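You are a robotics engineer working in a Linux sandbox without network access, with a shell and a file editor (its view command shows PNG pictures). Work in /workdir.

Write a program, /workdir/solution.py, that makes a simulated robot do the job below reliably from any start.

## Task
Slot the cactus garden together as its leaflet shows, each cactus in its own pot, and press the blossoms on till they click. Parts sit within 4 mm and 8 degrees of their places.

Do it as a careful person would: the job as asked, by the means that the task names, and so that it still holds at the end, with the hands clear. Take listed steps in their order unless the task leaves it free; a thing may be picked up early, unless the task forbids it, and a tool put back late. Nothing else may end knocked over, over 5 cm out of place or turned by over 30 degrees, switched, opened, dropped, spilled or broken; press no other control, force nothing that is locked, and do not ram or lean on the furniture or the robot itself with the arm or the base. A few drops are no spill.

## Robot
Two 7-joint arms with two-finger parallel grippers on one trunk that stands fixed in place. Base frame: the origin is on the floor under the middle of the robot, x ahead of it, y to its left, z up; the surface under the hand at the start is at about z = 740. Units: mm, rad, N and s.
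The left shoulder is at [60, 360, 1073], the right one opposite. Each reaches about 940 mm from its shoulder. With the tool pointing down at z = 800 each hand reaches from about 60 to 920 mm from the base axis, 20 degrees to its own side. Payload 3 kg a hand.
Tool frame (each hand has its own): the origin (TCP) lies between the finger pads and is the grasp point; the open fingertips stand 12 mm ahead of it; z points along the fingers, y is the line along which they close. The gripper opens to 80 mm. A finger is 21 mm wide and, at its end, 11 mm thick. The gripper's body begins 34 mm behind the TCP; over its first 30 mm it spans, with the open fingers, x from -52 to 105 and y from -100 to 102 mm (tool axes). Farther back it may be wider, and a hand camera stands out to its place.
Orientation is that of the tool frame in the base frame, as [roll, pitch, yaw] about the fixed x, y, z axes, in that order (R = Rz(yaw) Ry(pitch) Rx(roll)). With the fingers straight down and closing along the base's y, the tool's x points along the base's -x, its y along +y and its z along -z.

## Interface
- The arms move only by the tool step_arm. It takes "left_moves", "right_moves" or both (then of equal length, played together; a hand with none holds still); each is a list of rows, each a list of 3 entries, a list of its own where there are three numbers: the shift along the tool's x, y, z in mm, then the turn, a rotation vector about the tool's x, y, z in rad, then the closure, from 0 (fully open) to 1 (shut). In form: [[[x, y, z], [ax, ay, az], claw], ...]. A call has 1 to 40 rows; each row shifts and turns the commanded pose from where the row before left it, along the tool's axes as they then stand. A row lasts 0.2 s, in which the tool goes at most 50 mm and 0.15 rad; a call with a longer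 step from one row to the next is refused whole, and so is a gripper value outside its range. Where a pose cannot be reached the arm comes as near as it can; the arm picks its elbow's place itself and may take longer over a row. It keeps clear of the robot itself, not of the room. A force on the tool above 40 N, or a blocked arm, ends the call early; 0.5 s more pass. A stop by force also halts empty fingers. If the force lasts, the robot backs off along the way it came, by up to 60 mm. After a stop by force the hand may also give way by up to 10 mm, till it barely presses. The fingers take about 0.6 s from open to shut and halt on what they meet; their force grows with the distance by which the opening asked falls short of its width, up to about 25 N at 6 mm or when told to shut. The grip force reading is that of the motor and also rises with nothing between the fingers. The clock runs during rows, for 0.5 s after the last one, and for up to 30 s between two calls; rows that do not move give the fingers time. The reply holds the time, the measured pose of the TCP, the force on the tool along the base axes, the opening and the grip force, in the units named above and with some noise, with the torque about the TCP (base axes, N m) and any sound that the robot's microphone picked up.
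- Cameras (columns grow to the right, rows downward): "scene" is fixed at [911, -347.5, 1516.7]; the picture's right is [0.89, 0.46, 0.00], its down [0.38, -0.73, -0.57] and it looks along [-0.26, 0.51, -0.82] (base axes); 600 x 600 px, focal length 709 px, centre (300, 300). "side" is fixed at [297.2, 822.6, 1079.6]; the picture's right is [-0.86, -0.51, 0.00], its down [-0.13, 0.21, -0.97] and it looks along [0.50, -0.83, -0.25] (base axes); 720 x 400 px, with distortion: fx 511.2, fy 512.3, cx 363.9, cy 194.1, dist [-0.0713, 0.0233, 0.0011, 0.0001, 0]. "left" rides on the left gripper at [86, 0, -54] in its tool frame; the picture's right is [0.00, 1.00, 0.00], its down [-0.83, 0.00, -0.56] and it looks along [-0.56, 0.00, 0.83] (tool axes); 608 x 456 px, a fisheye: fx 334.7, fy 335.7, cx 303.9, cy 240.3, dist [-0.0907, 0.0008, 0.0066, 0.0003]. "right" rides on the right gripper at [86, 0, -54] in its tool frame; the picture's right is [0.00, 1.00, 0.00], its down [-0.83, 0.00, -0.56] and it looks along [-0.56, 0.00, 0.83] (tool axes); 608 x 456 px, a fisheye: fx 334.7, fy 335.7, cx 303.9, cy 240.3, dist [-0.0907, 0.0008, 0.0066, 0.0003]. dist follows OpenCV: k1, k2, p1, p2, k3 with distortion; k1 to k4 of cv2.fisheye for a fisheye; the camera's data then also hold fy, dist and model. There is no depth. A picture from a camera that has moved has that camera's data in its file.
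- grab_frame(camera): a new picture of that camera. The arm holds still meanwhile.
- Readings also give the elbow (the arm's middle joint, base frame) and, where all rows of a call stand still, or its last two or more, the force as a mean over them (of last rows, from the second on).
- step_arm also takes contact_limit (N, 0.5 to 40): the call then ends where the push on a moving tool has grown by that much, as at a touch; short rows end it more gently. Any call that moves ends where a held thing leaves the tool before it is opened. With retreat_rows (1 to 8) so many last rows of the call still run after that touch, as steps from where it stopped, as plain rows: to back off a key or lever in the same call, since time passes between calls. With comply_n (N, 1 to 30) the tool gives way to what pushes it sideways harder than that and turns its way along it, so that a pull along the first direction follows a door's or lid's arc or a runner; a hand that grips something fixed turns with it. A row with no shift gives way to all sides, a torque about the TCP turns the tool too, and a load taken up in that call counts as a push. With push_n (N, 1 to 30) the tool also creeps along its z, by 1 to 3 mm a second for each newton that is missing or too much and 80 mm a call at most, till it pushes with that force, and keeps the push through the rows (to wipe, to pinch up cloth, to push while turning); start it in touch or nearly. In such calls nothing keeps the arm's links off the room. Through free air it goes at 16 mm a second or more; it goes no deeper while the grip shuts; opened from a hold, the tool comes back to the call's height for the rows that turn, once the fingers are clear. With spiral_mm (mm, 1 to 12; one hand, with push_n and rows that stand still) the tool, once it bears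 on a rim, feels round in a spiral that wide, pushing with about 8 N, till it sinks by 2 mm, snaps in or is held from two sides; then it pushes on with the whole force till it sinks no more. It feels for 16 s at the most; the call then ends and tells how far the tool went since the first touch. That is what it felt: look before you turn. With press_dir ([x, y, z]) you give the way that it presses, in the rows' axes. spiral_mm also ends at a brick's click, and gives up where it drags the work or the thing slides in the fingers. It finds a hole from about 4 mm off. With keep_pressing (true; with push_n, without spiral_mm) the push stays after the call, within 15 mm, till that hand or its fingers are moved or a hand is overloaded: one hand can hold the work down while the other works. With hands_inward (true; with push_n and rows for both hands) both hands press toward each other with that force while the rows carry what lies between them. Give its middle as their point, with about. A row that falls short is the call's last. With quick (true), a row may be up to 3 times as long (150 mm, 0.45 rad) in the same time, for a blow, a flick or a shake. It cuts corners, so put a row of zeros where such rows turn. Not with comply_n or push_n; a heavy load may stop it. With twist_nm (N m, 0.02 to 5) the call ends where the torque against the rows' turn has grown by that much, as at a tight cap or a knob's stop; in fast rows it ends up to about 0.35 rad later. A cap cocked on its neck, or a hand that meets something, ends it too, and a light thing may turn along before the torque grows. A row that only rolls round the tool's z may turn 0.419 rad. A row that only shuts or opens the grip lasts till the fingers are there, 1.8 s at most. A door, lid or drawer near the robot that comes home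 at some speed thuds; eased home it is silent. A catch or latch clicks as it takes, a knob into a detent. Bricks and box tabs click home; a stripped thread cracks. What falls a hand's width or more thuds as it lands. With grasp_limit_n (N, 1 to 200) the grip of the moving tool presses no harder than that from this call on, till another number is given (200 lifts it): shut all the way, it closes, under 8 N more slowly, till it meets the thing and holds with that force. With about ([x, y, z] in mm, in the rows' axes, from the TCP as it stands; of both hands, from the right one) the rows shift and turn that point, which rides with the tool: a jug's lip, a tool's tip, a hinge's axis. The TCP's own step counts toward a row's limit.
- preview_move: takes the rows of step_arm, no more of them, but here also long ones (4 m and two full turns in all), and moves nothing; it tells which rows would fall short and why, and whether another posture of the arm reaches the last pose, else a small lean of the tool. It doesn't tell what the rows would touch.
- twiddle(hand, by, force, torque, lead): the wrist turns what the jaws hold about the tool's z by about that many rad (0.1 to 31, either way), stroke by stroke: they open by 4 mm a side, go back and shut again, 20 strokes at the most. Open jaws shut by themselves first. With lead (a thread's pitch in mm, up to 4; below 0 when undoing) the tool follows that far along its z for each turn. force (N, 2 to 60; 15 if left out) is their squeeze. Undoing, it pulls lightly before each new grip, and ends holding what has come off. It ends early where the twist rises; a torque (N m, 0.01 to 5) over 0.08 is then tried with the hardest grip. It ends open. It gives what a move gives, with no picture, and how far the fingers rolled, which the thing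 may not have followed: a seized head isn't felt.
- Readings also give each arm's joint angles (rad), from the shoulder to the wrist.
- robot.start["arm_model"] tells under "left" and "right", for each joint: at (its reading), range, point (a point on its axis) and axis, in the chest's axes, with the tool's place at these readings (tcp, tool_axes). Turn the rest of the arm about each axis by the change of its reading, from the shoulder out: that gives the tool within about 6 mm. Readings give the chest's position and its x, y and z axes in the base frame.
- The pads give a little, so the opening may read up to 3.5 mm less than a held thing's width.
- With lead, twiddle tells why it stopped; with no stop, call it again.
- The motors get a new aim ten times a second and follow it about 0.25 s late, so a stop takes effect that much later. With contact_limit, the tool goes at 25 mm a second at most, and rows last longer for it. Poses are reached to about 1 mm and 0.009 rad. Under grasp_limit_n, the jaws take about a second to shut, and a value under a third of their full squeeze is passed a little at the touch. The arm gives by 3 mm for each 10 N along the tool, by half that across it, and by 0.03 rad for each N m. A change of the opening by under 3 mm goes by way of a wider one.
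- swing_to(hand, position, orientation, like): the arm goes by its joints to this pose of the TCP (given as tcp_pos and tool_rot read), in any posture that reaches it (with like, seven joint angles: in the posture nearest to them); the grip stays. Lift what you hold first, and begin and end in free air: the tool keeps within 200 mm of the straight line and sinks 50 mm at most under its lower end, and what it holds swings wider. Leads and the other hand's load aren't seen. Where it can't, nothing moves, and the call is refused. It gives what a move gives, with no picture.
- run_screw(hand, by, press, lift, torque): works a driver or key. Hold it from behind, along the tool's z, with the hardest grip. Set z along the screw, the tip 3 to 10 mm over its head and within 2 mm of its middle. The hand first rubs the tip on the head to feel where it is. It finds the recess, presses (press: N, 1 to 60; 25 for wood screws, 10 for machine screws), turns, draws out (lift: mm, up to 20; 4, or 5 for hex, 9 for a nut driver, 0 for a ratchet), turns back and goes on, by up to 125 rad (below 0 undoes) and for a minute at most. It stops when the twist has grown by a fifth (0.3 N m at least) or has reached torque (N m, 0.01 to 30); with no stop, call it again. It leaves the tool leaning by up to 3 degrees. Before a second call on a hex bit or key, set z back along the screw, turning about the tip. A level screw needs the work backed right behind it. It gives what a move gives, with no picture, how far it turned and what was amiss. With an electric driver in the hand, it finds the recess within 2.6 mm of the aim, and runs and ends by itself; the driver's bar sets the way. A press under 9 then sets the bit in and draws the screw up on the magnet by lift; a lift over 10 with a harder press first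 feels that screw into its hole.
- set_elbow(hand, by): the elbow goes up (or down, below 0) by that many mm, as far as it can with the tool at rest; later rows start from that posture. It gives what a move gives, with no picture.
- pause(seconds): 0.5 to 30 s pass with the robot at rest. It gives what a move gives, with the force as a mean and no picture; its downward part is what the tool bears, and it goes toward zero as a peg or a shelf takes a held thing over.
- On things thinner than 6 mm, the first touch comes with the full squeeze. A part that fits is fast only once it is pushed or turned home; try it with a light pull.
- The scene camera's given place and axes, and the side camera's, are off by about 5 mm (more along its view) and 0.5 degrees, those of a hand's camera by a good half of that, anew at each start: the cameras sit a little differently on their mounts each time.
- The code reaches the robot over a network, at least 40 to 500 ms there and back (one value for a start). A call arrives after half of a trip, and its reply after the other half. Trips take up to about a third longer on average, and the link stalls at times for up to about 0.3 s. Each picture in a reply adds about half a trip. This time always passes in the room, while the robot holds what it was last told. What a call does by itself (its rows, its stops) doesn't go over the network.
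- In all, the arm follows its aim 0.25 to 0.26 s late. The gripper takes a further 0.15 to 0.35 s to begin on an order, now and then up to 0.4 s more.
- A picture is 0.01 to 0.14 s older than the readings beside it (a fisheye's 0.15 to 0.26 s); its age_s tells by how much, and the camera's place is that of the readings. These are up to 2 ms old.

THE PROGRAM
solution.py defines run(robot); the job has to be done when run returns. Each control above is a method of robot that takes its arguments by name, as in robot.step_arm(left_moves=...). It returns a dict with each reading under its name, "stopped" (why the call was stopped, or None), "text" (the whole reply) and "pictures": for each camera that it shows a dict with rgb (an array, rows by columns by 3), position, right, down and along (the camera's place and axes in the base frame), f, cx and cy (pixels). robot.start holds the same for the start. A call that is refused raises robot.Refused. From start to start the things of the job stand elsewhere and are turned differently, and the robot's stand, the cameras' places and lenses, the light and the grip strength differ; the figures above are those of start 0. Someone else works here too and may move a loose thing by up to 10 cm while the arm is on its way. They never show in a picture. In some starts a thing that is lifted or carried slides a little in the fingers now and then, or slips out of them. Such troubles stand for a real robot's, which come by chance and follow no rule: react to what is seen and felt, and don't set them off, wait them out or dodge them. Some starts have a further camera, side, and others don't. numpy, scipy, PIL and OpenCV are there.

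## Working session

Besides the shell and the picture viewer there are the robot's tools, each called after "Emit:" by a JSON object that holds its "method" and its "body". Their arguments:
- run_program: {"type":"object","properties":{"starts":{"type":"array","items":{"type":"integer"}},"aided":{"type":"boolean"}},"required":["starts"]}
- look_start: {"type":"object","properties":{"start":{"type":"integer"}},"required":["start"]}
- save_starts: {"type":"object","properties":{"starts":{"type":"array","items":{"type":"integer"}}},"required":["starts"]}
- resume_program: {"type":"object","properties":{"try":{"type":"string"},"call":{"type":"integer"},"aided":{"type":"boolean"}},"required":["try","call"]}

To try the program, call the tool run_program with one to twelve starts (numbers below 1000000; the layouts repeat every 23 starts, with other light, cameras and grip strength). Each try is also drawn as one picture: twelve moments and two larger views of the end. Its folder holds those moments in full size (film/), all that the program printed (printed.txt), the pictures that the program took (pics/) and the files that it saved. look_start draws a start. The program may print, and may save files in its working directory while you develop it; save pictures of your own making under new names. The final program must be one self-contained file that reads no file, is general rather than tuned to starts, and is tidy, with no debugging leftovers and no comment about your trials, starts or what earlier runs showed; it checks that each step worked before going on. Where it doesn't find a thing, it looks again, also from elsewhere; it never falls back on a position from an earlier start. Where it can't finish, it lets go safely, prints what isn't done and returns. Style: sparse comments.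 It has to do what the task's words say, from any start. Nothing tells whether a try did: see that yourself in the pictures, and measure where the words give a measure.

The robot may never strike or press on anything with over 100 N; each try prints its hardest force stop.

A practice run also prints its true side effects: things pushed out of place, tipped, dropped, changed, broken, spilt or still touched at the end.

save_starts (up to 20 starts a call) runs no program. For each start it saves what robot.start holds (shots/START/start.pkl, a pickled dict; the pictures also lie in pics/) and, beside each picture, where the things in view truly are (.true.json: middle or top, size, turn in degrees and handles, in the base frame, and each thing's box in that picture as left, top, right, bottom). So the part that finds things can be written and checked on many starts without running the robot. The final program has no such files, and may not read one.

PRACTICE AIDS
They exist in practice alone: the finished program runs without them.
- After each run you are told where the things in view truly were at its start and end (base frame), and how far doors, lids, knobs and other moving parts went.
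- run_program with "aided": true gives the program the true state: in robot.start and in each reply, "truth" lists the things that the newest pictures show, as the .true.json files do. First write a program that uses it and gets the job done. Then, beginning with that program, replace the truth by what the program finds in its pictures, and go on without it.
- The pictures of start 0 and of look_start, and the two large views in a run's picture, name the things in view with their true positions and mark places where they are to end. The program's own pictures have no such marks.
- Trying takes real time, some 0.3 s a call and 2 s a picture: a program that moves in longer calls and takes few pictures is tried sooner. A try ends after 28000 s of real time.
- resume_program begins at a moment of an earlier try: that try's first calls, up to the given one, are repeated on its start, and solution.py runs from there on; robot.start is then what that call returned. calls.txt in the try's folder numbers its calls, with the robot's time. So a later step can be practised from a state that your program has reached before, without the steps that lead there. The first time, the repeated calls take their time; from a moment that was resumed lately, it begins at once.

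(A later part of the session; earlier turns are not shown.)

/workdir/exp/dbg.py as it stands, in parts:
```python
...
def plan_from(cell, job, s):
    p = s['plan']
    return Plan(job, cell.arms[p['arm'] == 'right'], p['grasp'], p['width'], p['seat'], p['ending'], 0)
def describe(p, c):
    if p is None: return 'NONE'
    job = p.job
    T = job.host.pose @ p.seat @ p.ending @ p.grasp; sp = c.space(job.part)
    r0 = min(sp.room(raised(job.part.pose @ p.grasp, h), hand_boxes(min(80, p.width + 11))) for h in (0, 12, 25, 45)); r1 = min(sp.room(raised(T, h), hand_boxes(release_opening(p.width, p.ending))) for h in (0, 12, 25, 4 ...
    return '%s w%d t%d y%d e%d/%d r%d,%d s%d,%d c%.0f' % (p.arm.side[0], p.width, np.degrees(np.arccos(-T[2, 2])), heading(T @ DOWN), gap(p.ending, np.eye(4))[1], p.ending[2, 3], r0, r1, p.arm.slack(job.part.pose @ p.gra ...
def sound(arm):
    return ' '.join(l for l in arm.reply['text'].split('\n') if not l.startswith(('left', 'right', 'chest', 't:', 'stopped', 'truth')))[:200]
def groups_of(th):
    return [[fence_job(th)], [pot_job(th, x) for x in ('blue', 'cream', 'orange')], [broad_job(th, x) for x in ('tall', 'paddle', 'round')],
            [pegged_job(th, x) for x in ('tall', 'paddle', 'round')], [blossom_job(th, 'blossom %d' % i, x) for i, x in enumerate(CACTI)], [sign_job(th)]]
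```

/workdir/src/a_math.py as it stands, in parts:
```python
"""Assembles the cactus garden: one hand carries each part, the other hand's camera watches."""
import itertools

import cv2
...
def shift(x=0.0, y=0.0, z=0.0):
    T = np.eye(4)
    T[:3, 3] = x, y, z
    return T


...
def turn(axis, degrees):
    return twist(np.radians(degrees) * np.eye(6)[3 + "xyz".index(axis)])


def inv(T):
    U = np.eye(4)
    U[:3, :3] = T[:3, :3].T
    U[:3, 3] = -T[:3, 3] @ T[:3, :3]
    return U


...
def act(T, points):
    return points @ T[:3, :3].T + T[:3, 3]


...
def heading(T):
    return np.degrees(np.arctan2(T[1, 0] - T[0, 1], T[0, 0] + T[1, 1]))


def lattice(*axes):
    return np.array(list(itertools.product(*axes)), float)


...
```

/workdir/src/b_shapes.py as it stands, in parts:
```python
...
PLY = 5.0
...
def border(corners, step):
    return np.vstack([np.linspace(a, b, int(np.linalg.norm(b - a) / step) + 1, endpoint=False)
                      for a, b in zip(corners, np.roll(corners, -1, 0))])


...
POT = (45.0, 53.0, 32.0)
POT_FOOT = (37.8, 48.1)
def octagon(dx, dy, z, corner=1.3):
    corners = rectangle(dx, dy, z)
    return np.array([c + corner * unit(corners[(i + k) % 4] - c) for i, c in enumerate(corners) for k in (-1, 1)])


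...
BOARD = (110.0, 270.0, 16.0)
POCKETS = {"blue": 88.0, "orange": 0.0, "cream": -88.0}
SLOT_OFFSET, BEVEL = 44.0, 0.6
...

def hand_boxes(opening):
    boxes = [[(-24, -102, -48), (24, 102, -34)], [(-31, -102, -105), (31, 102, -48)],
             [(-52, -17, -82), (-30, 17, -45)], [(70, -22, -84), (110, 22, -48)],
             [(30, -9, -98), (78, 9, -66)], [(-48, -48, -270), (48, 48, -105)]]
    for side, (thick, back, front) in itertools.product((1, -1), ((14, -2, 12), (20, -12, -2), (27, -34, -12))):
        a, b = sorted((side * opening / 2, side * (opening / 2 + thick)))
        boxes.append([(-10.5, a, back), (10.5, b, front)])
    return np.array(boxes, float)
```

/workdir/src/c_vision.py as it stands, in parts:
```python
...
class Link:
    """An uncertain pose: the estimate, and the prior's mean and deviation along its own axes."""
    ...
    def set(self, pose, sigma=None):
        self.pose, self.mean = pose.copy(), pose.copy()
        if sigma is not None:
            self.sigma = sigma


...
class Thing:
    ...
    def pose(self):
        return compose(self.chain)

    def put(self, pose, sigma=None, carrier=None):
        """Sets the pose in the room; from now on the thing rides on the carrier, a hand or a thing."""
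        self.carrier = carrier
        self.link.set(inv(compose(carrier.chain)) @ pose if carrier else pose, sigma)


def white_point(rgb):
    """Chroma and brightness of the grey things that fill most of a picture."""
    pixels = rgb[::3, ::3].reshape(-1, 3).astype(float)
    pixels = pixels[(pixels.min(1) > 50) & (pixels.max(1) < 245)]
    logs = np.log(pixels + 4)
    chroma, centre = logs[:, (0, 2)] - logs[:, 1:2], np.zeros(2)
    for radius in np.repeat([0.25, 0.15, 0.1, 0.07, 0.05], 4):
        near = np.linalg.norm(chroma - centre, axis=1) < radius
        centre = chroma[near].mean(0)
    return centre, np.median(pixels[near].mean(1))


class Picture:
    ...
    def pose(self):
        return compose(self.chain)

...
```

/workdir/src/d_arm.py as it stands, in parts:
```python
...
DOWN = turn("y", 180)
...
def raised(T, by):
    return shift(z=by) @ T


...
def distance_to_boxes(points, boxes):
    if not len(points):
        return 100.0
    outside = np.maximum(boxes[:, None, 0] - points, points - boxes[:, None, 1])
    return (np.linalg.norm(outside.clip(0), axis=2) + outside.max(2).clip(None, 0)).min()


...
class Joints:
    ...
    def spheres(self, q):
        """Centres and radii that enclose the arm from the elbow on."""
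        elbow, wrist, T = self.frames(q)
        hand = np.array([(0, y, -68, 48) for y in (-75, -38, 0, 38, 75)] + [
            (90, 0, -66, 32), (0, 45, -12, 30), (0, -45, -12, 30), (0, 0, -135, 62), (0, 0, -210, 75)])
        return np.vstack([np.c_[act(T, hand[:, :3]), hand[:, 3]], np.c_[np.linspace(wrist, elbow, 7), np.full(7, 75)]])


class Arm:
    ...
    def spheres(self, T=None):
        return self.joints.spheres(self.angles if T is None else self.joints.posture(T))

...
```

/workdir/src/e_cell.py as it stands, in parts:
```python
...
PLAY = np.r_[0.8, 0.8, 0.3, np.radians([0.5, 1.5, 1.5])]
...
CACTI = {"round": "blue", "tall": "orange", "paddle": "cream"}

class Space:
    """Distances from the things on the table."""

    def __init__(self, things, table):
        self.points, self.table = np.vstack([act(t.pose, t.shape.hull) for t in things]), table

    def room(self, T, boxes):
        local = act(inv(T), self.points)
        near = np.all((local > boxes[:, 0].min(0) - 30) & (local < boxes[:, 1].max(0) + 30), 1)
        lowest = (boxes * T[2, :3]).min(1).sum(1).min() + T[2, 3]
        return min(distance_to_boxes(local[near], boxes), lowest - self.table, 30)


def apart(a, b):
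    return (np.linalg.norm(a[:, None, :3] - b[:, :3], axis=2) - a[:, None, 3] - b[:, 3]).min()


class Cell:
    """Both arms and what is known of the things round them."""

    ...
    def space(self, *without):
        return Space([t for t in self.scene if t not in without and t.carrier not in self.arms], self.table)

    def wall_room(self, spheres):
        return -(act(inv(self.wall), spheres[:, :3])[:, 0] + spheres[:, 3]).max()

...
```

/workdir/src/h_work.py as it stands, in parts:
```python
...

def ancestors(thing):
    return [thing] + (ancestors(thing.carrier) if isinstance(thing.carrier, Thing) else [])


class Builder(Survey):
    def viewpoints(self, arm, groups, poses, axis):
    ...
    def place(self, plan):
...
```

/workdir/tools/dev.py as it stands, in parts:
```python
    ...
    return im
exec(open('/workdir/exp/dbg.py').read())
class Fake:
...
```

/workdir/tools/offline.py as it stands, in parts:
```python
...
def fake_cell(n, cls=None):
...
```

View /workdir/v/a.png

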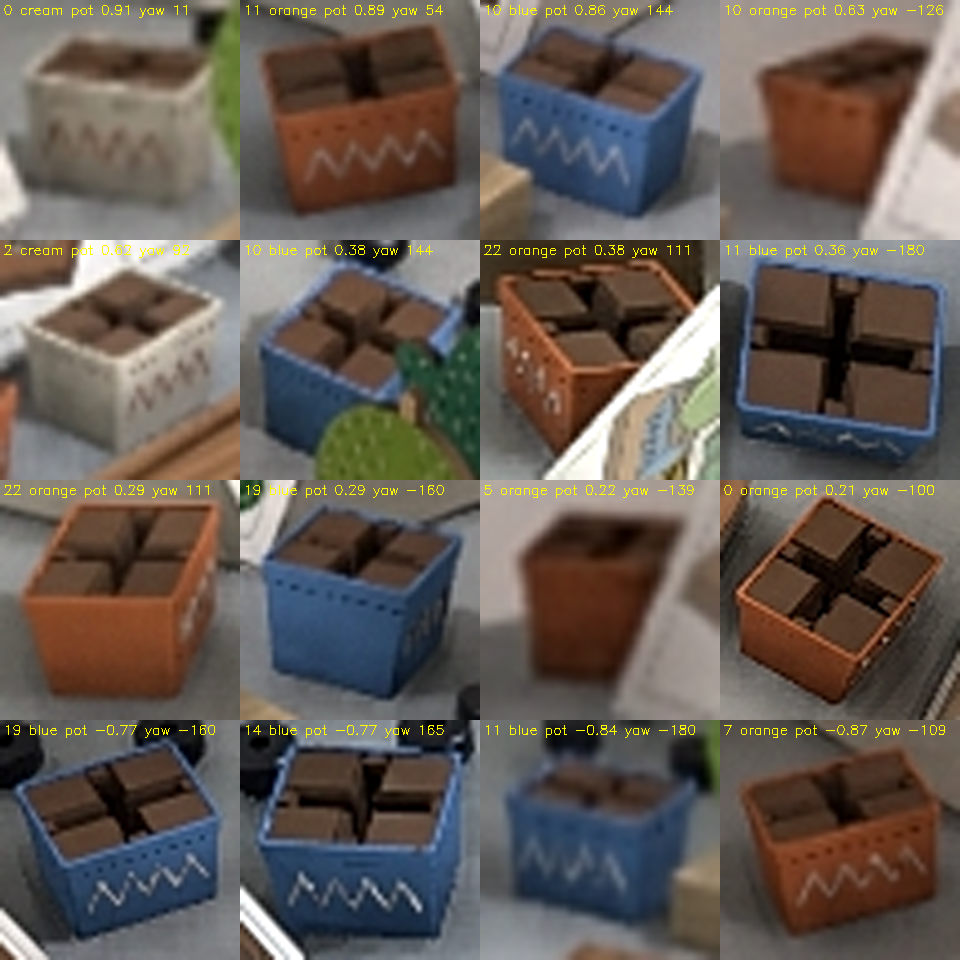

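```bash
cd /workdir; python3 - <<'E'
import re
s=open('src/b_shapes.py').read()
i=s.index('def hand_boxes')
s=s[:i]+'''BODY = np.array([[(-21, -102, -60), (21, 102, -34)], [(-25, -102, -105), (25, 102, -60)],
                 [(-32, -45, -105), (32, 45, -60)], [(-48, -48, -270), (48, 48, -105)],
                 [(-52, -17, -82), (-30, 17, -45)], [(70, -22, -84), (110, 22, -48)],
                 [(30, -9, -98), (78, 9, -66)]], float)
FINGER = np.array([[(-10.5, 0, back), (10.5, thick, front)]
                   for thick, back, front in ((13, 5, 12), (16, -2, 5), (20, -12, -2), (27, -34, -12))])


def hand_boxes(opening):
    finger = FINGER + Y * min(opening, 80) / 2
    return np.vstack([BODY, finger, np.sort(finger * (1, -1, 1), 1)])


'''
open('src/b_shapes.py','w').write(s)
s=open('src/a_math.py').read()
s=s.replace('import itertools\n','import collections\nimport itertools\n')
open('src/a_math.py','w').write(s)
E
cat > src/g_jobs.py <<'E'
# ---------------------------------------------------------------- the leaflet's steps

ACROSS = np.outer([0, 0.6, -0.6, 1.2, -1.2, 0.3, -0.3, 0.9, -0.9, 1.7, -1.7], X)
AROUND = 1.3 * np.array([(0, 0, 0), (1, 0, 0), (-1, 0, 0), (0, 1, 0), (0, -1, 0),
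                         (1, 1, 0), (-1, -1, 0), (1, -1, 0), (-1, 1, 0)])
TILTS = (0, 8, -8, 15, -15, 22, -22, 30, -30)
SLOT_DEPTH, POCKET_DEPTH, POT_DEPTH, PEG = 10.0, 6.0, 26.0, 8.0
SEATED = ((np.eye(4), 0),)


class Job:
    """One part to be put in one place.

    seat: its pose on the host when done, but for the turns that leave it alike; depth: how far it slides in;
    grasps: hand poses on the part, each with the width between the pads and a cost;
    endings: poses on the seat at which it may be let go, each with a cost;
    stops: jobs that set the part down on the way, for a better grasp."""

    def __init__(self, part, host, seat, depth, grasps, turns=(0, 180), endings=SEATED):
        self.part, self.host, self.seat, self.depth = part, host, seat, depth
        self.grasps, self.turns, self.endings = grasps, turns, endings
        self.stops, self.lead, self.clicks, self.delay = [], None, False, 0
        self.offsets = ACROSS if part.shape.mask is not None else AROUND


def grasps_on(part, height, width, yaws, tilts, cost=0.0):
    grasps = [(shift(z=height) @ turn("z", yaw) @ turn("y", tilt) @ DOWN, width, cost + abs(tilt) / 10)
              for yaw in yaws for tilt in tilts]
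    return [g for g in grasps if distance_to_boxes(act(inv(g[0]), part.shape.hull), BODY) > 3]


def pot_grasps(yaws):
    """A pot may be gripped askew, near one end or just by its rim, if there's no room for better."""
    rim, grasps = border(octagon(*POT), 1), []
    for yaw, aside in lattice(yaws, (0, 9, -9)):
        skew, frame = abs((yaw + 45) % 90 - 45), turn("z", yaw) @ shift(aside)
        span = act(inv(frame), rim)
        span = span[np.abs(span[:, 0]) < 11, 1]
        frame = frame @ shift(y=(span.max() + span.min()) / 2)
        for tilt, low in lattice(TILTS + (38, -38, 45, -45), (4, -1)) if skew < 16 or not aside else ():
            cost = abs(tilt) / 10 + abs(aside) / 5 + min(skew, 20) / 8 + 1.5 * (low < 0)
            grasps.append((frame @ shift(z=POT[2] - low) @ turn("y", tilt) @ DOWN, np.ptp(span), cost))
    return grasps


def height_of(thing):
    return thing.shape.boxes[:, 1, 2].max()


def fence_job(things):
    part, seat = things["fence"], shift(SLOT_OFFSET, 0, BOARD[2] - SLOT_DEPTH)
    job = Job(part, things["base"], seat, SLOT_DEPTH, grasps_on(part, 43, PLY, (90, -90), TILTS))
    job.lead = shift(y=-98) @ turn("x", 2) @ shift(y=98)
    return job


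def pot_job(things, colour):
    seat, foot = shift(0, POCKETS[colour], BOARD[2] - POCKET_DEPTH), POT_FOOT[1] / 2
    endings = SEATED + tuple((shift(y=side * foot) @ turn("x", -side * roll) @ shift(y=-side * foot), 2 + roll / 3)
                             for roll in (5, 9, 13) for side in (1, -1))
    job = Job(things[colour + " pot"], things["base"], seat, POCKET_DEPTH, pot_grasps((0, 180)), endings=endings)
    job.delay = 0 if POCKETS[colour] else 15
    spots = [shift(-33, y, BOARD[2]) for y in (66, 22, -22, -66)] + [
        shift(x, y, BOARD[2]) for x in (-6, -24) for y in (44, -44)] + [shift(94, y) for y in (0, 30, -30)]
    grasps = pot_grasps(np.arange(0, 360, 7.5))
    job.stops = [Job(job.part, job.host, spot @ turn("z", a), 0, grasps) for spot in spots for a in (0, 20, -20, 45, -45, 90)]
    return job


def broad_job(things, cactus):
    part = things["broad " + cactus]
    grasps = [g for below, cost in ((16, 0), (9, 1.5))
              for g in grasps_on(part, height_of(part) - below, PLY, (90, -90), TILTS, cost)]
    return Job(part, things[CACTI[cactus] + " pot"], shift(z=POT[2] - POT_DEPTH), POT_DEPTH, grasps)


def pegged_job(things, cactus):
    part, broad = things["pegged " + cactus], things["broad " + cactus]
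    grasps = grasps_on(part, height_of(part) - 9, PLY, (90, -90), TILTS)
    endings = [(shift(z=early), early / 10) for early in (12, 15, 18, 21)]
    return Job(part, broad, turn("z", 90), height_of(broad), grasps, endings=endings)


def blossom_job(things, name, cactus):
    part, host = things[name], things["pegged " + cactus]
    grasps = grasps_on(part, 16, 22, range(30, 360, 60), TILTS) + grasps_on(part, 16, 25, range(0, 360, 60), TILTS, 2)
    job = Job(part, host, shift(z=height_of(host) - PEG) @ turn("z", 90), PEG, grasps, range(0, 360, 60))
    job.clicks = True
    return job


def sign_job(things):
    """With the cacti in place there's room only for a slanting hand that holds the sign by its ends."""
    grasps = [(shift(z=28) @ turn("y", side * tilt) @ turn("z", yaw) @ DOWN, 66, tilt / 20)
              for tilt in range(30, 66, 2) for side in (1, -1) for yaw in (0, 180)]
    return Job(things["sign"], things["base"], shift(-SLOT_OFFSET, 0, BOARD[2] - SLOT_DEPTH), SLOT_DEPTH, grasps)


def leaflet_steps(things):
    return [[fence_job(things)], [pot_job(things, colour) for colour in POCKETS],
            [broad_job(things, cactus) for cactus in CACTI], [pegged_job(things, cactus) for cactus in CACTI],
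            [blossom_job(things, "blossom %d" % i, cactus) for i, cactus in enumerate(CACTI)], [sign_job(things)]]


Plan = collections.namedtuple("Plan", "cost job arm grasp width seat ending", defaults=(None, None))
SPARE = 10.0


def release_opening(plan):
    return min(80, plan.width + 8 + 1.3 * np.degrees(np.arccos(min(1, plan.ending[2, 2]))))


def rated(plans, rate, limit=np.inf, keep=1):
    """Adds rate(plan) to the plans' costs and returns the few cheapest."""
    best = []
    for plan in sorted(plans, key=lambda p: p.cost):
        if plan.cost >= limit:
            break
        plan = plan._replace(cost=plan.cost + rate(plan))
        if plan.cost < limit:
            best = sorted(best + [plan], key=lambda p: p.cost)[:keep]
            limit = best[-1].cost if len(best) == keep else limit
    return best


class Planner:
    """Chooses hand, grasp and way of letting go for one part. Later: the space once the steps before are done."""

    def __init__(self, cell, job, later=None):
        self.cell, self.job, self.part, self.rooms = cell, job, job.part, {}
        self.now = cell.space(job.part)
        self.later = later or self.now

    def rating(self, space, arm, T, opening, rise):
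        key = (space, T.round(2).tobytes(), opening)
        if key not in self.rooms:
            room, boxes = 12, hand_boxes(opening)
            for h in (0, 12, 25, 45):
                room = min(room, space.room(raised(T, h), boxes)) if room > -1.5 else room
            self.rooms[key] = room
        room = self.rooms[key]
        slack = room > -1.5 and arm.slack(T) and min(arm.slack(T), arm.slack(raised(T, rise)))
        if not slack or self.cell.wall_room(arm.spheres(T)) < 15:
            return np.inf
        return (20 / room if room > 2 else 20 - 5 * room) + 20 / (min(slack, 25) + 3) - 2

    def picking(self, space, start):
        return lambda plan: self.rating(space, plan.arm, start @ plan.grasp, plan.width + SPARE, 60)

    def placing(self, space):
        return lambda plan: self.rating(space, plan.arm, plan.job.host.pose @ plan.seat @ plan.ending @ plan.grasp,
                                        release_opening(plan), plan.job.depth + 25)

    def holds(self, job):
        return [Plan(cost, job, arm, grasp, width) for arm in self.cell.arms for grasp, width, cost in job.grasps]

    def endings(self, job, holds, extra=0):
        ways = [(job.seat @ turn("z", angle), ending, cost) for angle in job.turns for ending, cost in job.endings]
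        return [hold._replace(cost=hold.cost + cost + extra, job=job, seat=seat, ending=ending)
                for hold in holds for seat, ending, cost in ways]

    def vacant(self, job, least):
        """Whether the part itself has room at the job's seat."""
        family = ancestors(job.host) + [self.part]
        others = Space([t for t in self.cell.scene if t not in family], -np.inf)
        return others.room(job.host.pose @ job.seat, self.part.shape.boxes) > least

    def plan(self):
        """The plan for the job, or for setting the part down on the way where that's better; or None."""
        job, start, held = self.job, self.part.pose, self.part.carrier in self.cell.arms
        finals = rated(self.endings(job, self.holds(job)), self.placing(self.later), keep=300) if job.stops else None
        if held:
            arm = self.part.carrier
            holds = [Plan(0, job, arm, inv(start) @ arm.pose, arm.width + 1)]
            best = rated(self.endings(job, holds), self.placing(self.now)) if self.later is self.now else []
        elif job.stops:
            best = rated(finals, self.picking(self.later, start))
        else:
            holds = rated(self.holds(job), self.picking(self.now, start), keep=60)
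            best = rated(self.endings(job, holds), self.placing(self.now))
        if job.stops and not self.vacant(job, 1):
            best = []
        limit = best[0].cost - 7 if best else np.inf
        if finals and limit > finals[0].cost:
            if not held:
                holds = rated(self.holds(job.stops[0]), self.picking(self.now, start), limit - finals[0].cost, 40)
            options = []
            for stop in job.stops:
                onward = self.vacant(stop, 8) and rated(finals, self.picking(self.later, job.host.pose @ stop.seat), limit)
                options += self.endings(stop, holds, onward[0].cost) if onward else []
            best = [p._replace(cost=p.cost + 7) for p in rated(options, self.placing(self.now), limit)] or best
        return best[0] if best else None


E
python3 - <<'E'
s=open('/workdir/src/c_vision.py').read()
s=s.replace('''def white_point(rgb):''','''def ancestors(thing):
    return [thing] + (ancestors(thing.carrier) if isinstance(thing.carrier, Thing) else [])


def white_point(rgb):''')
open('/workdir/src/c_vision.py','w').write(s)
s=open('/workdir/exp/dbg.py').read()
s=s.replace('hand_boxes(release_opening(p.width, p.ending))','hand_boxes(release_opening(p))').replace('p.width + 11','p.width + SPARE')
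s=s.replace("return Plan(job, cell.arms[p['arm'] == 'right'], p['grasp'], p['width'], p['seat'], p['ending'], 0)","return Plan(0, job, cell.arms[p['arm'] == 'right'], p['grasp'], p['width'], p['seat'], p['ending'])")
s=s.replace("(' @%s' % job.seat[:3, 3].astype(int) if job.depth == 0 else '')","(' @%s/%d' % (job.seat[:3, 3].astype(int), heading(job.seat)) if job.depth == 0 else '')")
s=s[:s.index('def groups_of')]
open('/workdir/exp/dbg.py','w').write(s)
E
cat > /tmp/t5.py <<'E'
exec(open('/workdir/tools/offline.py').read())
def log(*a): pass
for n in map(int,sys.argv[1:]):
    c=fake_cell(n); th=c.things; t0=time.time()
    groups=leaflet_steps(th); out=[]
    def later(job):
        f=th['fence']; return Space([t for t in c.scene if t not in (f,job.part)]+[Thing('f',f.shape,th['base'].pose@groups[0][0].seat)],c.table)
    todo=list(groups[1])
    while todo:
        ps=[Planner(c,j,later(j)).plan() for j in todo]
        ps=[(p.cost,i,p) for i,p in enumerate(ps) if p and not p.job.depth]
        if not ps: break
        _,i,p=min(ps); todo.pop(i); out.append('PRE '+p.job.part.name[0]+': '+describe(p,c)); p.job.part.link.set(p.job.host.pose@p.seat)
    for g in groups:
        g=list(g)
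        while g:
            ps=[(Planner(c,j).plan(),j) for j in g]
            ps=[(p.cost+j.delay,i,p,j) for i,(p,j) in enumerate(ps) if p]
            if not ps:
                out.append('NONE '+str([j.part.name for j in g]))
                for j in g: j.part.link.set(j.host.pose@j.seat)
                break
            _,_,p,j=min(ps)
            if (p.cost>9 and j.part.name!='sign') or p.cost>16 or len(sys.argv)==2: out.append(j.part.name+': '+describe(p,c))
            j.part.link.set(p.job.host.pose@p.seat)
            if p.job is j: g.remove(j)
            if len(out)>16: break
    print(n,'%.0fs'%(time.time()-t0),' | '.join(out),flush=True)
E
export OMP_NUM_THREADS=1 OPENBLAS_NUM_THREADS=1; (python3 /tmp/t5.py 0 1 2 3 4 5 6 7 8 9 10 11 > /tmp/o1.txt 2>&1 & python3 /tmp/t5.py 12 13 14 15 16 17 18 19 20 21 22 > /tmp/o2.txt 2>&1; wait); cat /tmp/o1.txt /tmp/o2.txt
```

```text
Still running in the background as job /tmp/bash_jobs.1000/1c6a823ec93a (pid 3544).
```

```bash
cat /tmp/o1.txt /tmp/o2.txt; ps aux | grep t5 | head
```

```text
0 80s PRE c: r w48 t8 y97 e0/0 r12,8 s8,24 c19 @[ -6 -44  16]/0
1 208s PRE o: l w65 t0 y-2 e0/0 r7,16 s15,55 c13 @[-33  66  16]/19 | PRE b: r w67 t15 y-162 e0/0 r4,13 s24,33 c27 @[-33 -66  16]/-19 | PRE c: l w53 t15 y0 e0/0 r13,13 s18,24 c23 @[94  0  0]/0 | blue pot: l w53 t0 y0 e0/0 r16,16 s41,42 c20 @[-33 -66  16]/0 | cream pot: l w53 t9 y0 e4/2 r17,4 s14,39 c10
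2 506s PRE o: l w60 t8 y-165 e0/0 r8,14 s11,50 c13 @[-33  66  16]/0 | PRE b: r w67 t0 y9 e0/0 r6,16 s16,53 c25 @[-33 -66  16]/-19 | PRE c: r w53 t15 y180 e0/0 r9,13 s19,23 c24 @[ 94 -30   0]/0 | blue pot: l w53 t0 y0 e0/0 r16,16 s35,35 c21 @[-33 -66  16]/0 | cream pot: r w53 t8 y0 e0/0 r12,12 s11,11 c15 @[ 94 -30   0]/0 | cream pot: r w53 t8 y0 e0/0 r12,12 s11,11 c15 @[ 94 -30   0]/0 | cream pot: r w53 t8 y0 e0/0 r12,12 s11,11 c15 @[ 94 -30   0]/0 | cream pot: r w53 t8 y0 e0/0 r12,12 s11,11 c15 @[ 94 -30   0]/0 | cream pot: r w53 t8 y0 e0/0 r12,12 s11,11 c15 @[ 94 -30   0]/0 | cream pot: r w53 t8 y0 e0/0 r12,12 s11,11 c15 @[ 94 -30   0]/0 | cream pot: r w53 t8 y0 e0/0 r12,12 s11,11 c15 @[ 94 -30   0]/0 | cream pot: r w53 t8 y0 e0/0 r12,12 s11,11 c15 @[ 94 -30   0]/0 | cream pot: r w53 t8 y0 e0/0 r12,12 s11,11 c15 @[ 94 -30   0]/0 | cream pot: r w53 t8 y0 e0/0 r12,12 s11,11 c15 @[ 94 -30   0]/0 | cream pot: r w53 t8 y0 e0/0 r12,12 s11,11 c15 @[ 94 -30   0]/0 | cream pot: r w53 t8 y0 e0/0 r12,12 s11,11 c15 @[ 94 -30   0]/0 | cream pot: r w53 t8 y0 e0/0 r12,12 s11,11 c15 @[ 94 -30   0]/0 | pegged round: r w5 t29 y179 e0/21 r2,4 s36,42 c15 | NONE ['sign']
12 40s cream pot: l w53 t19 y1 e13/5 r11,6 s18,45 c12
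13 480s PRE o: l w60 t0 y-13 e0/0 r12,15 s18,56 c11 @[-33  66  16]/0 | PRE b: r w53 t8 y-178 e0/0 r14,14 s25,45 c20 @[-33 -66  16]/0 | PRE c: l w53 t21 y-178 e0/0 r12,12 s18,38 c20 @[94 30  0]/0 | cream pot: l w53 t8 y1 e0/0 r12,12 s24,24 c18 @[94 30  0]/0 | cream pot: l w53 t8 y1 e0/0 r12,12 s24,24 c18 @[94 30  0]/0 | cream pot: l w53 t8 y1 e0/0 r12,12 s24,24 c18 @[94 30  0]/0 | cream pot: l w53 t8 y1 e0/0 r12,12 s24,24 c18 @[94 30  0]/0 | cream pot: l w53 t8 y1 e0/0 r12,12 s24,24 c18 @[94 30  0]/0 | cream pot: l w53 t8 y1 e0/0 r12,12 s24,24 c18 @[94 30  0]/0 | cream pot: l w53 t8 y1 e0/0 r12,12 s24,24 c18 @[94 30  0]/0 | cream pot: l w53 t8 y1 e0/0 r12,12 s24,24 c18 @[94 30  0]/0 | cream pot: l w53 t8 y1 e0/0 r12,12 s24,24 c18 @[94 30  0]/0 | cream pot: l w53 t8 y1 e0/0 r12,12 s24,24 c18 @[94 30  0]/0 | cream pot: l w53 t8 y1 e0/0 r12,12 s24,24 c18 @[94 30  0]/0 | cream pot: l w53 t8 y1 e0/0 r12,12 s24,24 c18 @[94 30  0]/0 | cream pot: l w53 t8 y1 e0/0 r12,12 s24,24 c18 @[94 30  0]/0 | cream pot: l w53 t8 y1 e0/0 r12,12 s24,24 c18 @[94 30  0]/0 | pegged tall: l w5 t29 y174 e0/21 r11,6 s2,37 c10 | NONE ['sign']
14 122s PRE b: r w45 t8 y177 e0/0 r5,13 s20,37 c13 @[-33  22  16]/89 | PRE o: l w53 t0 y-22 e0/0 r11,11 s20,46 c13 @[-33 -66  16]/-19 | PRE c: l w53 t8 y-1 e0/0 r12,12 s18,22 c22 @[94 30  0]/0 | cream pot: l w53 t15 y-2 e0/0 r5,5 s35,46 c10
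15 61s PRE b: r w60 t8 y178 e0/0 r5,14 s23,26 c14 @[-33  66  16]/-19
16 152s PRE b: r w67 t15 y-162 e0/0 r5,13 s27,25 c24 @[-33 -66  16]/-19 | PRE c: l w53 t22 y19 e0/0 r10,12 s28,40 c23 @[-33  22  16]/19 | PRE o: l w60 t0 y-15 e0/0 r16,16 s17,11 c23 @[94 30  0]/0 | blue pot: l w53 t13 y180 e13/5 r16,3 s39,49 c14
17 126s PRE o: l w65 t0 y-2 e0/0 r10,16 s23,55 c12 @[-33  22  16]/19 | PRE b: r w67 t21 y135 e0/0 r9,5 s17,36 c23 @[-33 -66  16]/89 | PRE c: r w60 t21 y-165 e0/0 r11,12 s29,12 c18 @[ 94 -30   0]/0
18 42s blue pot: r w53 t4 y179 e4/2 r16,6 s12,10 c9
agent     3705  0.0  0.0   4320  2588 ?        S    09:07   0:00 grep t5
```

```bash
cd /workdir; kill -- -$(cat /tmp/bash_jobs.1000/1c6a823ec93a/pid); python3 - <<'E'
s=open('src/g_jobs.py').read()
a=s.index('    spots = [shift(-33'); b=s.index('    return job\n\n\ndef broad_job')
s=s[:a]+'''    places = [np.sign(POCKETS[colour]) * y for y in (68, 82)] if POCKETS[colour] else (0, 14, -14)
    spots = [shift(-36, y, BOARD[2]) @ turn("z", a) for y in places for a in (0, 15, -15, 30, -30, 50, -50, 90)]
    grasps = pot_grasps(np.arange(0, 360, 7.5))
    job.stops = [Job(job.part, job.host, spot, 0, grasps) for spot in spots + [shift(94)]]
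'''+s[b:]
a=s.index('class Planner:')
s=s[:a]+'''class Planner:
    """Chooses hand, grasp and way of letting go for one part.

    later: the things as they will stand when the job's turn has come, if it hasn't yet."""

    def __init__(self, cell, job, later=None):
        self.cell, self.job, self.part, self.rooms = cell, job, job.part, {}
        self.now = cell.space(job.part)
        self.later = Space([t for t in later if t is not job.part], cell.table) if later else self.now

    def rating(self, space, arm, T, opening, rise):
        key = (space, T.round(2).tobytes(), opening)
        if key not in self.rooms:
            room, boxes = 12, hand_boxes(opening)
            for h in (0, 15, 40):
                room = min(room, space.room(raised(T, h), boxes, 12)) if room > -1.5 else room
            self.rooms[key] = room
        room = self.rooms[key]
        slack = room > -1.5 and arm.slack(T) and min(arm.slack(T), arm.slack(raised(T, rise)))
        if not slack or self.cell.wall_room(arm.spheres(T)) < 15:
            return np.inf
        return (20 / room if room > 2 else 20 - 5 * room) + 20 / (min(slack, 25) + 3) - 2

    def picking(self, space, start):
        return lambda plan: self.rating(space, plan.arm, start @ plan.grasp, plan.width + SPARE, 60)

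    def placing(self, space):
        host = self.job.host.pose
        return lambda plan: self.rating(space, plan.arm, host @ plan.seat @ plan.ending @ plan.grasp,
                                        release_opening(plan), plan.job.depth + 25)

    def holds(self, job):
        return [Plan(cost, job, arm, grasp, width) for arm in self.cell.arms for grasp, width, cost in job.grasps]

    def endings(self, job, holds, extra=0):
        ways = [(job.seat @ turn("z", angle), ending, cost) for angle in job.turns for ending, cost in job.endings]
        return [hold._replace(cost=hold.cost + cost + extra, job=job, seat=seat, ending=ending)
                for hold in holds for seat, ending, cost in ways]

    def vacant(self, job, room):
        """Whether the part at the job's seat would keep that far from the other things of its kind."""
        others = [t for t in self.cell.scene if t is not self.part and t.name.endswith("pot")]
        return Space(others, -np.inf).room(job.host.pose @ job.seat, self.part.shape.boxes) > room

    def plan(self):
        """The plan for the job, or for setting the part down on the way where that's better; or None."""
        job, start, arm = self.job, self.part.pose, self.part.carrier
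        held = [Plan(0, job, arm, inv(start) @ arm.pose, arm.width + 1)] if arm in self.cell.arms else None
        holds = held or rated(self.holds(job), self.picking(self.later, start), keep=40)
        best = rated(self.endings(job, holds), self.placing(self.later))
        if held and self.later is not self.now:
            best = []
        limit = best[0].cost - STOPPING if best else np.inf
        if job.stops and limit > 2:
            holds = held or rated(self.holds(job.stops[0]), self.picking(self.now, start), limit, 30)
            finals, options = rated(self.endings(job, self.holds(job)), self.placing(self.later), limit, 60), []
            for stop in job.stops:
                there = job.host.pose @ stop.seat
                onward = holds and self.vacant(stop, 24) and rated(finals, self.picking(self.later, there), limit)
                options += self.endings(stop, holds, onward[0].cost) if onward else []
            best = [p._replace(cost=p.cost + STOPPING) for p in rated(options, self.placing(self.now), limit)] or best
        return best[0] if best else None


'''
s=s.replace('SPARE = 10.0\n','SPARE, STOPPING = 10.0, 6.0\n')
open('src/g_jobs.py','w').write(s)
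s=open('src/e_cell.py').read()
a=s.index('class Space:'); b=s.index('def apart')
s=s[:a]+'''class Space:
    """Distances from the things on the table."""

    def __init__(self, things, table):
        self.points, self.table, self.cells = np.vstack([act(t.pose, t.shape.hull) for t in things]), table, {}

    def room(self, T, boxes, most=30):
        low, high = boxes[:, 0].min(0) - most, boxes[:, 1].max(0) + most
        lowest = (boxes * T[2, :3]).min(1).sum(1).min() + T[2, 3]
        reach = T[:2, 3] + (np.sort(np.stack([low, high], -1) * T[:2, :3, None]).sum(1)).T
        key = (*np.floor(reach[0] / 40), *np.ceil(reach[1] / 40), np.floor((lowest - most) / 10))
        if key not in self.cells:
            inside = (self.points > np.r_[key[:2], key[4] / 4] * 40) & (self.points < np.r_[key[2:4], np.inf] * 40)
            self.cells[key] = self.points[inside.all(1)]
        local = (self.cells[key] - T[:3, 3]) @ T[:3, :3]
        return min(distance_to_boxes(local[((local > low) & (local < high)).all(1)], boxes), lowest - self.table, most)


'''+s[b:]
open('src/e_cell.py','w').write(s)
s=open('/tmp/t5.py').read()
a=s.index('    def later'); b=s.index('    for g in groups:')
s=s[:a]+'''    f=th['fence']
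    for j in groups[1]:
        later=[t for t in c.scene if t is not f and not (t.carrier is th['base'] and t.name.endswith('pot'))]+[Thing('f',f.shape,th['base'].pose@groups[0][0].seat)]
        p=Planner(c,j,later).plan()
        if p and not p.job.depth:
            out.append('PRE '+p.job.part.name[0]+': '+describe(p,c)); p.job.part.put(p.job.host.pose@p.seat,carrier=th['base'])
'''+s[b:].replace('j.part.link.set(','j.part.put(').replace('len(out)>16','len(out)>8')
open('/tmp/t5.py','w').write(s)
E
export OMP_NUM_THREADS=1 OPENBLAS_NUM_THREADS=1; timeout 300 python3 -m cProfile -s tottime /tmp/t5.py 2 | head -30 | cut -c1-900
```

```text
2 24s PRE b: r w67 t0 y29 e0/0 r6,16 s16,35 c18 @[-36  68  16]/0 | PRE o: l w66 t15 y142 e0/0 r9,6 s28,24 c14 @[-36 -14  16]/15 | fence: l w5 t0 y-89 e0/0 r18,12 s55,20 c1 | cream pot: r w53 t8 y180 e0/0 r10,6 s12,39 c6 | blue pot: l w53 t15 y180 e0/0 r5,5 s50,52 c9 | orange pot: l w53 t0 y0 e0/0 r2,11 s47,38 c8 | broad round: l w5 t0 y-90 e0/0 r12,21 s29,53 c1 | broad tall: l w5 t0 y-90 e0/0 r30,30 s28,40 c1 | broad paddle: l w5 t0 y-90 e0/0 r27,14 s28,18 c1 | pegged tall: r w5 t0 y0 e0/21 r12,9 s36,39 c3 | blossom 2: r w22 t0 y30 e0/0 r4,10 s57,44 c4 | sign: l w66 t50 y180 e0/0 r3,3 s31,17 c12
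         4625750 function calls (4610632 primitive calls) in 25.108 seconds

   Ordered by: internal time

   ncalls  tottime  percall  cumtime  percall filename:lineno(function)
   213482   12.040    0.000   12.040    0.000 {method 'reduce' of 'numpy.ufunc' objects}
    14872    4.050    0.000   15.161    0.001 d_arm.py:21(distance_to_boxes)
    14368    2.380    0.000   19.327    0.001 e_cell.py:18(room)
     7080    0.953    0.000    2.154    0.000 d_arm.py:69(solutions)
    71261    0.627    0.000    0.684    0.000 d_arm.py:35(spin)
    32814    0.626    0.000    3.577    0.000 _linalg.py:2623(norm)
    35740    0.509    0.000    0.509    0.000 _methods.py:98(_clip)
    28347    0.429    0.000    0.634    0.000 _index_tricks_impl.py:344(__getitem__)
    21815    0.159    0.000    2.988    0.000 d_arm.py:86(posture)
    29561    0.152    0.000    0.627    0.000 d_arm.py:66(margin)
    70152    0.145    0.000    0.196    0.000 _twodim_base_impl.py:176(eye)
    12370    0.130    0.000    0.227    0.000 function_base.py:26(linspace)
    17996    0.113    0.000   23.546    0.001 g_jobs.py:136(rating)
    39811    0.100    0.000    0.100    0.000 {method 'round' of 'numpy.ndarray' objects}
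    14376    0.090    0.000    0.103    0.000 shape_base.py:380(stack)
     8347    0.089    0.000    0.225    0.000 b_shapes.py:200(hand_boxes)
     5123    0.088    0.000    0.284    0.000 d_arm.py:55(frames)
   192799    0.082    0.000    0.082    0.000 {built-in method numpy.array}
   141463    0.072    0.000    0.072    0.000 {built-in method numpy.zeros}
     7958    0.068    0.000    0.106    0.000 _shape_base_impl.py:1211(tile)
    12121    0.063    0.000    0.063    0.000 a_math.py:46(act)
    10330    0.062    0.000    0.085    0.000 a_math.py:18(twist)
    13177    0.060    0.000    0.094    0.000 a_math.py:28(inv)
    45338    0.058    0.000    0.199    0.000 a_math.py:12(shift)
```

```bash
cd /workdir; python3 - <<'E'
s=open('src/d_arm.py').read()
s=s.replace('''    outside = np.maximum(boxes[:, None, 0] - points, points - boxes[:, None, 1])
    return (np.linalg.norm(outside.clip(0), axis=2) + outside.max(2).clip(None, 0)).min()
''','''    points = np.ascontiguousarray(points.T)
    outside = np.maximum(boxes[:, 0, :, None] - points, points - boxes[:, 1, :, None])
    deepest = outside.max(1).min()
    return deepest if deepest < 0 else np.sqrt((np.maximum(outside, 0) ** 2).sum(1).min())
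''')
open('src/d_arm.py','w').write(s)
s=open('src/e_cell.py').read()
s=s.replace('''            self.cells[key] = self.points[inside.all(1)]
        local = (self.cells[key] - T[:3, 3]) @ T[:3, :3]
        return min(distance_to_boxes(local[((local > low) & (local < high)).all(1)], boxes), lowest - self.table, most)
''','''            self.cells[key] = self.points[inside.all(1)].T.copy()
        local = T[:3, :3].T @ (self.cells[key] - T[:3, 3:])
        near = local[:, ((local > low[:, None]) & (local < high[:, None])).all(0)]
        return min(distance_to_boxes(near.T, boxes), lowest - self.table, most)
''')
open('src/e_cell.py','w').write(s)
s=open('src/g_jobs.py').read()
s=s.replace('''    job.delay = 0 if POCKETS[colour] else 15
''','').replace('self.clicks, self.delay = [], None, False, 0','self.clicks = [], None, False')
a=s.index('class Planner:')
s=s[:a]+'''class Planner:
    """Chooses hand, grasp and way of letting go for one part.

    later: the things as they will stand when the job's turn has come, if it hasn't yet."""

    def __init__(self, cell, job, later=None):
        self.cell, self.job, self.part, self.rooms = cell, job, job.part, {}
        self.now = cell.space(job.part)
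        self.later = Space([t for t in later if t is not job.part], cell.table) if later else self.now
        arm = self.part.carrier
        self.held = [Plan(0, job, arm, inv(self.part.pose) @ arm.pose, arm.width + 1)] if arm in cell.arms else []

    def rating(self, space, arm, T, opening, rise):
        key = (space, T.round(2).tobytes(), opening)
        if key not in self.rooms:
            room, boxes = 12, hand_boxes(opening)
            for h in (0, 15, 40):
                room = min(room, space.room(raised(T, h), boxes, 12)) if room > -1.5 else room
            self.rooms[key] = room
        room = self.rooms[key]
        slack = room > -1.5 and arm.slack(T) and min(arm.slack(T), arm.slack(raised(T, rise)))
        if not slack or self.cell.wall_room(arm.spheres(T)) < 15:
            return np.inf
        return (20 / room if room > 2 else 20 - 5 * room) + 20 / (min(slack, 25) + 3) - 2

    def picking(self, space, start):
        return lambda plan: self.rating(space, plan.arm, start @ plan.grasp, plan.width + SPARE, 60)

    def placing(self, space):
        host = self.job.host.pose
        return lambda plan: self.rating(space, plan.arm, host @ plan.seat @ plan.ending @ plan.grasp,
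                                        release_opening(plan), plan.job.depth + 25)

    def holds(self, job):
        return [Plan(cost, job, arm, grasp, width) for arm in self.cell.arms for grasp, width, cost in job.grasps]

    def endings(self, job, holds, extra=0):
        ways = [(job.seat @ turn("z", angle), ending, cost) for angle in job.turns for ending, cost in job.endings]
        return [hold._replace(cost=hold.cost + cost + extra, job=job, seat=seat, ending=ending)
                for hold in holds for seat, ending, cost in ways]

    def vacant(self, job, room):
        """Whether a pot at the job's seat would keep that far from the other pots."""
        others = [t for t in self.cell.scene if t is not self.part and t.name.endswith("pot")]
        return Space(others, -np.inf).room(job.host.pose @ job.seat, self.part.shape.boxes) > room

    def direct(self):
        """The best plan that takes the part straight to its place, in a list that may be empty."""
        job = self.job
        if job.stops and not self.vacant(job, 2) or self.held and self.later is not self.now:
            return []
        holds = self.held or rated(self.holds(job), self.picking(self.later, self.part.pose), keep=40)
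        return rated(self.endings(job, holds), self.placing(self.later))

    def plan(self):
        """The direct plan, or one for setting the part down on the way where that's better; or None."""
        job, best = self.job, self.direct()
        limit = best[0].cost - STOPPING if best else np.inf
        if job.stops and limit > 2:
            holds = self.held or rated(self.holds(job.stops[0]), self.picking(self.now, self.part.pose), limit, 30)
            finals, options = rated(self.endings(job, self.holds(job)), self.placing(self.later), limit, 60), []
            for stop in job.stops:
                there = job.host.pose @ stop.seat
                onward = holds and self.vacant(stop, 24) and rated(finals, self.picking(self.later, there), limit)
                options += self.endings(stop, holds, onward[0].cost) if onward else []
            best = [p._replace(cost=p.cost + STOPPING) for p in rated(options, self.placing(self.now), limit)] or best
        return best[0] if best else None


def easiest_order(cell, jobs):
    """The order of one step's jobs in which the parts are least in each other's way."""
    costs = {}
    for order in itertools.permutations(jobs):
        homes = [(job.part, job.part.link, job.part.carrier) for job in jobs]
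        for i, job in enumerate(order):
            key = (job, frozenset(order[:i]))
            if key not in costs:
                costs[key] = min([plan.cost for plan in Planner(cell, job).direct()] + [30])
            job.part.link, job.part.carrier = Link(job.seat, PLAY), job.host
        for part, link, carrier in homes:
            part.link, part.carrier = link, carrier
    return min(itertools.permutations(jobs),
               key=lambda order: sum(costs[job, frozenset(order[:i])] ** 2 for i, job in enumerate(order)))


'''
open('src/g_jobs.py','w').write(s)
s=open('/tmp/t5.py').read()
a=s.index('    for g in groups:')
s=s[:a]+'''    for g in groups:
        for j in easiest_order(c,g):
            for k in range(3):
                p=Planner(c,j).plan()
                if not p or (p.cost>8 and j.part.name!='sign') or p.cost>16 or len(sys.argv)==2: out.append(j.part.name+': '+describe(p,c))
                j.part.put(j.host.pose@(p.seat if p else j.seat))
                if not p or p.job is j: break
    print(n,'%.0fs'%(time.time()-t0),' | '.join(out),flush=True)
'''
open('/tmp/t5.py','w').write(s)
E
export OMP_NUM_THREADS=1 OPENBLAS_NUM_THREADS=1; (timeout 500 python3 /tmp/t5.py 0 1 2 3 4 5 6 7 8 9 10 11 > /tmp/o1.txt 2>&1 & timeout 500 python3 /tmp/t5.py 12 13 14 15 16 17 18 19 20 21 22 > /tmp/o2.txt 2>&1; wait); cat /tmp/o1.txt /tmp/o2.txt
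```

```text
0 12s PRE c: r w48 t8 y-132 e0/0 r13,8 s16,21 c20 @[-36 -82  16]/-50 | cream pot: r w53 t17 y-178 e9/3 r12,7 s39,36 c10
1 13s PRE b: r w67 t15 y-172 e0/0 r4,12 s19,39 c16 @[-36  82  16]/-29 | PRE o: l w65 t0 y-152 e0/0 r7,10 s15,50 c13 @[-36 -14  16]/50 | cream pot: l w53 t15 y0 e4/2 r8,4 s18,44 c11
2 13s PRE b: r w67 t0 y29 e0/0 r6,16 s16,35 c18 @[-36  68  16]/0 | PRE o: l w66 t15 y142 e0/0 r9,6 s28,24 c14 @[-36 -14  16]/15
3 9s PRE b: r w67 t14 y-168 e0/0 r7,11 s17,32 c13 @[-36  68  16]/-15
4 10s PRE o: l w67 t29 y31 e0/0 r5,17 s16,24 c17 @[-36  14  16]/-15
5 11s PRE b: r w67 t8 y0 e0/0 r6,14 s20,32 c13 @[-36  82  16]/-29 | orange pot: l w53 t21 y0 e0/0 r2,12 s7,49 c13
6 10s PRE b: l w67 t21 y165 e0/0 r5,13 s29,29 c14 @[-36  68  16]/29
7 10s cream pot: r w53 t17 y2 e9/3 r10,5 s12,52 c12 | orange pot: l w53 t15 y-179 e0/0 r3,10 s17,46 c10
8 8s blue pot: r w53 t8 y1 e0/0 r3,5 s18,20 c9
9 9s PRE b: r w67 t21 y150 e0/0 r5,12 s29,27 c14 @[-36  68  16]/15 | blossom 1: r w25 t8 y121 e0/0 r2,11 s54,46 c9
10 9s cream pot: r w53 t17 y-133 e9/3 r16,7 s57,24 c10
11 12s PRE b: r w57 t8 y-140 e0/0 r6,14 s20,26 c13 @[-36  82  16]/-29 | PRE o: l w65 t8 y24 e0/0 r7,10 s21,37 c12 @[-36 -14  16]/0 | cream pot: l w53 t15 y2 e4/2 r8,4 s12,33 c11
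12 9s cream pot: l w53 t19 y1 e13/5 r11,6 s18,45 c12
13 10s PRE o: l w60 t0 y-13 e0/0 r12,16 s18,51 c10 @[-36   0  16]/0 | cream pot: r w53 t15 y-178 e4/2 r7,5 s14,22 c11
14 10s PRE b: r w45 t8 y177 e0/0 r5,11 s20,25 c13 @[-36  68  16]/89 | cream pot: l w53 t12 y-1 e9/3 r14,7 s19,45 c9
15 9s PRE b: r w60 t8 y-177 e0/0 r5,15 s23,26 c13 @[-36  68  16]/-15
16 14s PRE b: r w67 t15 y-157 e0/0 r5,11 s23,36 c24 @[-36  68  16]/-15 | blue pot: l w53 t15 y179 e13/5 r8,4 s54,53 c13 | orange pot: l w60 t0 y150 e0/0 r10,10 s17,29 c11 @[-36   0  16]/-15
17 13s PRE o: l w65 t0 y-7 e0/0 r10,16 s23,54 c11 @[-36   0  16]/15 | blue pot: l w53 t15 y0 e0/0 r5,3 s8,49 c12
18 9s blue pot: r w53 t4 y179 e4/2 r16,6 s12,10 c9
19 15s PRE b: r w48 t8 y-129 e0/0 r9,7 s26,23 c18 @[-36  68  16]/-29 | PRE o: l w67 t8 y42 e0/0 r0,5 s14,52 c35 @[-36 -14  16]/89 | blue pot: l w53 t13 y-2 e13/5 r10,3 s58,51 c13 | cream pot: l w53 t9 y-1 e4/2 r7,2 s11,46 c15
20 11s PRE o: l w45 t15 y89 e0/0 r-1,7 s19,24 c38 @[-36 -14  16]/0 | cream pot: r w53 t8 y0 e0/0 r3,11 s16,52 c9
21 8s blue pot: l w53 t15 y-2 e0/0 r7,5 s13,47 c9
22 9s PRE o: l w64 t8 y145 e0/0 r6,13 s8,29 c14 @[-36   0  16]/29
```

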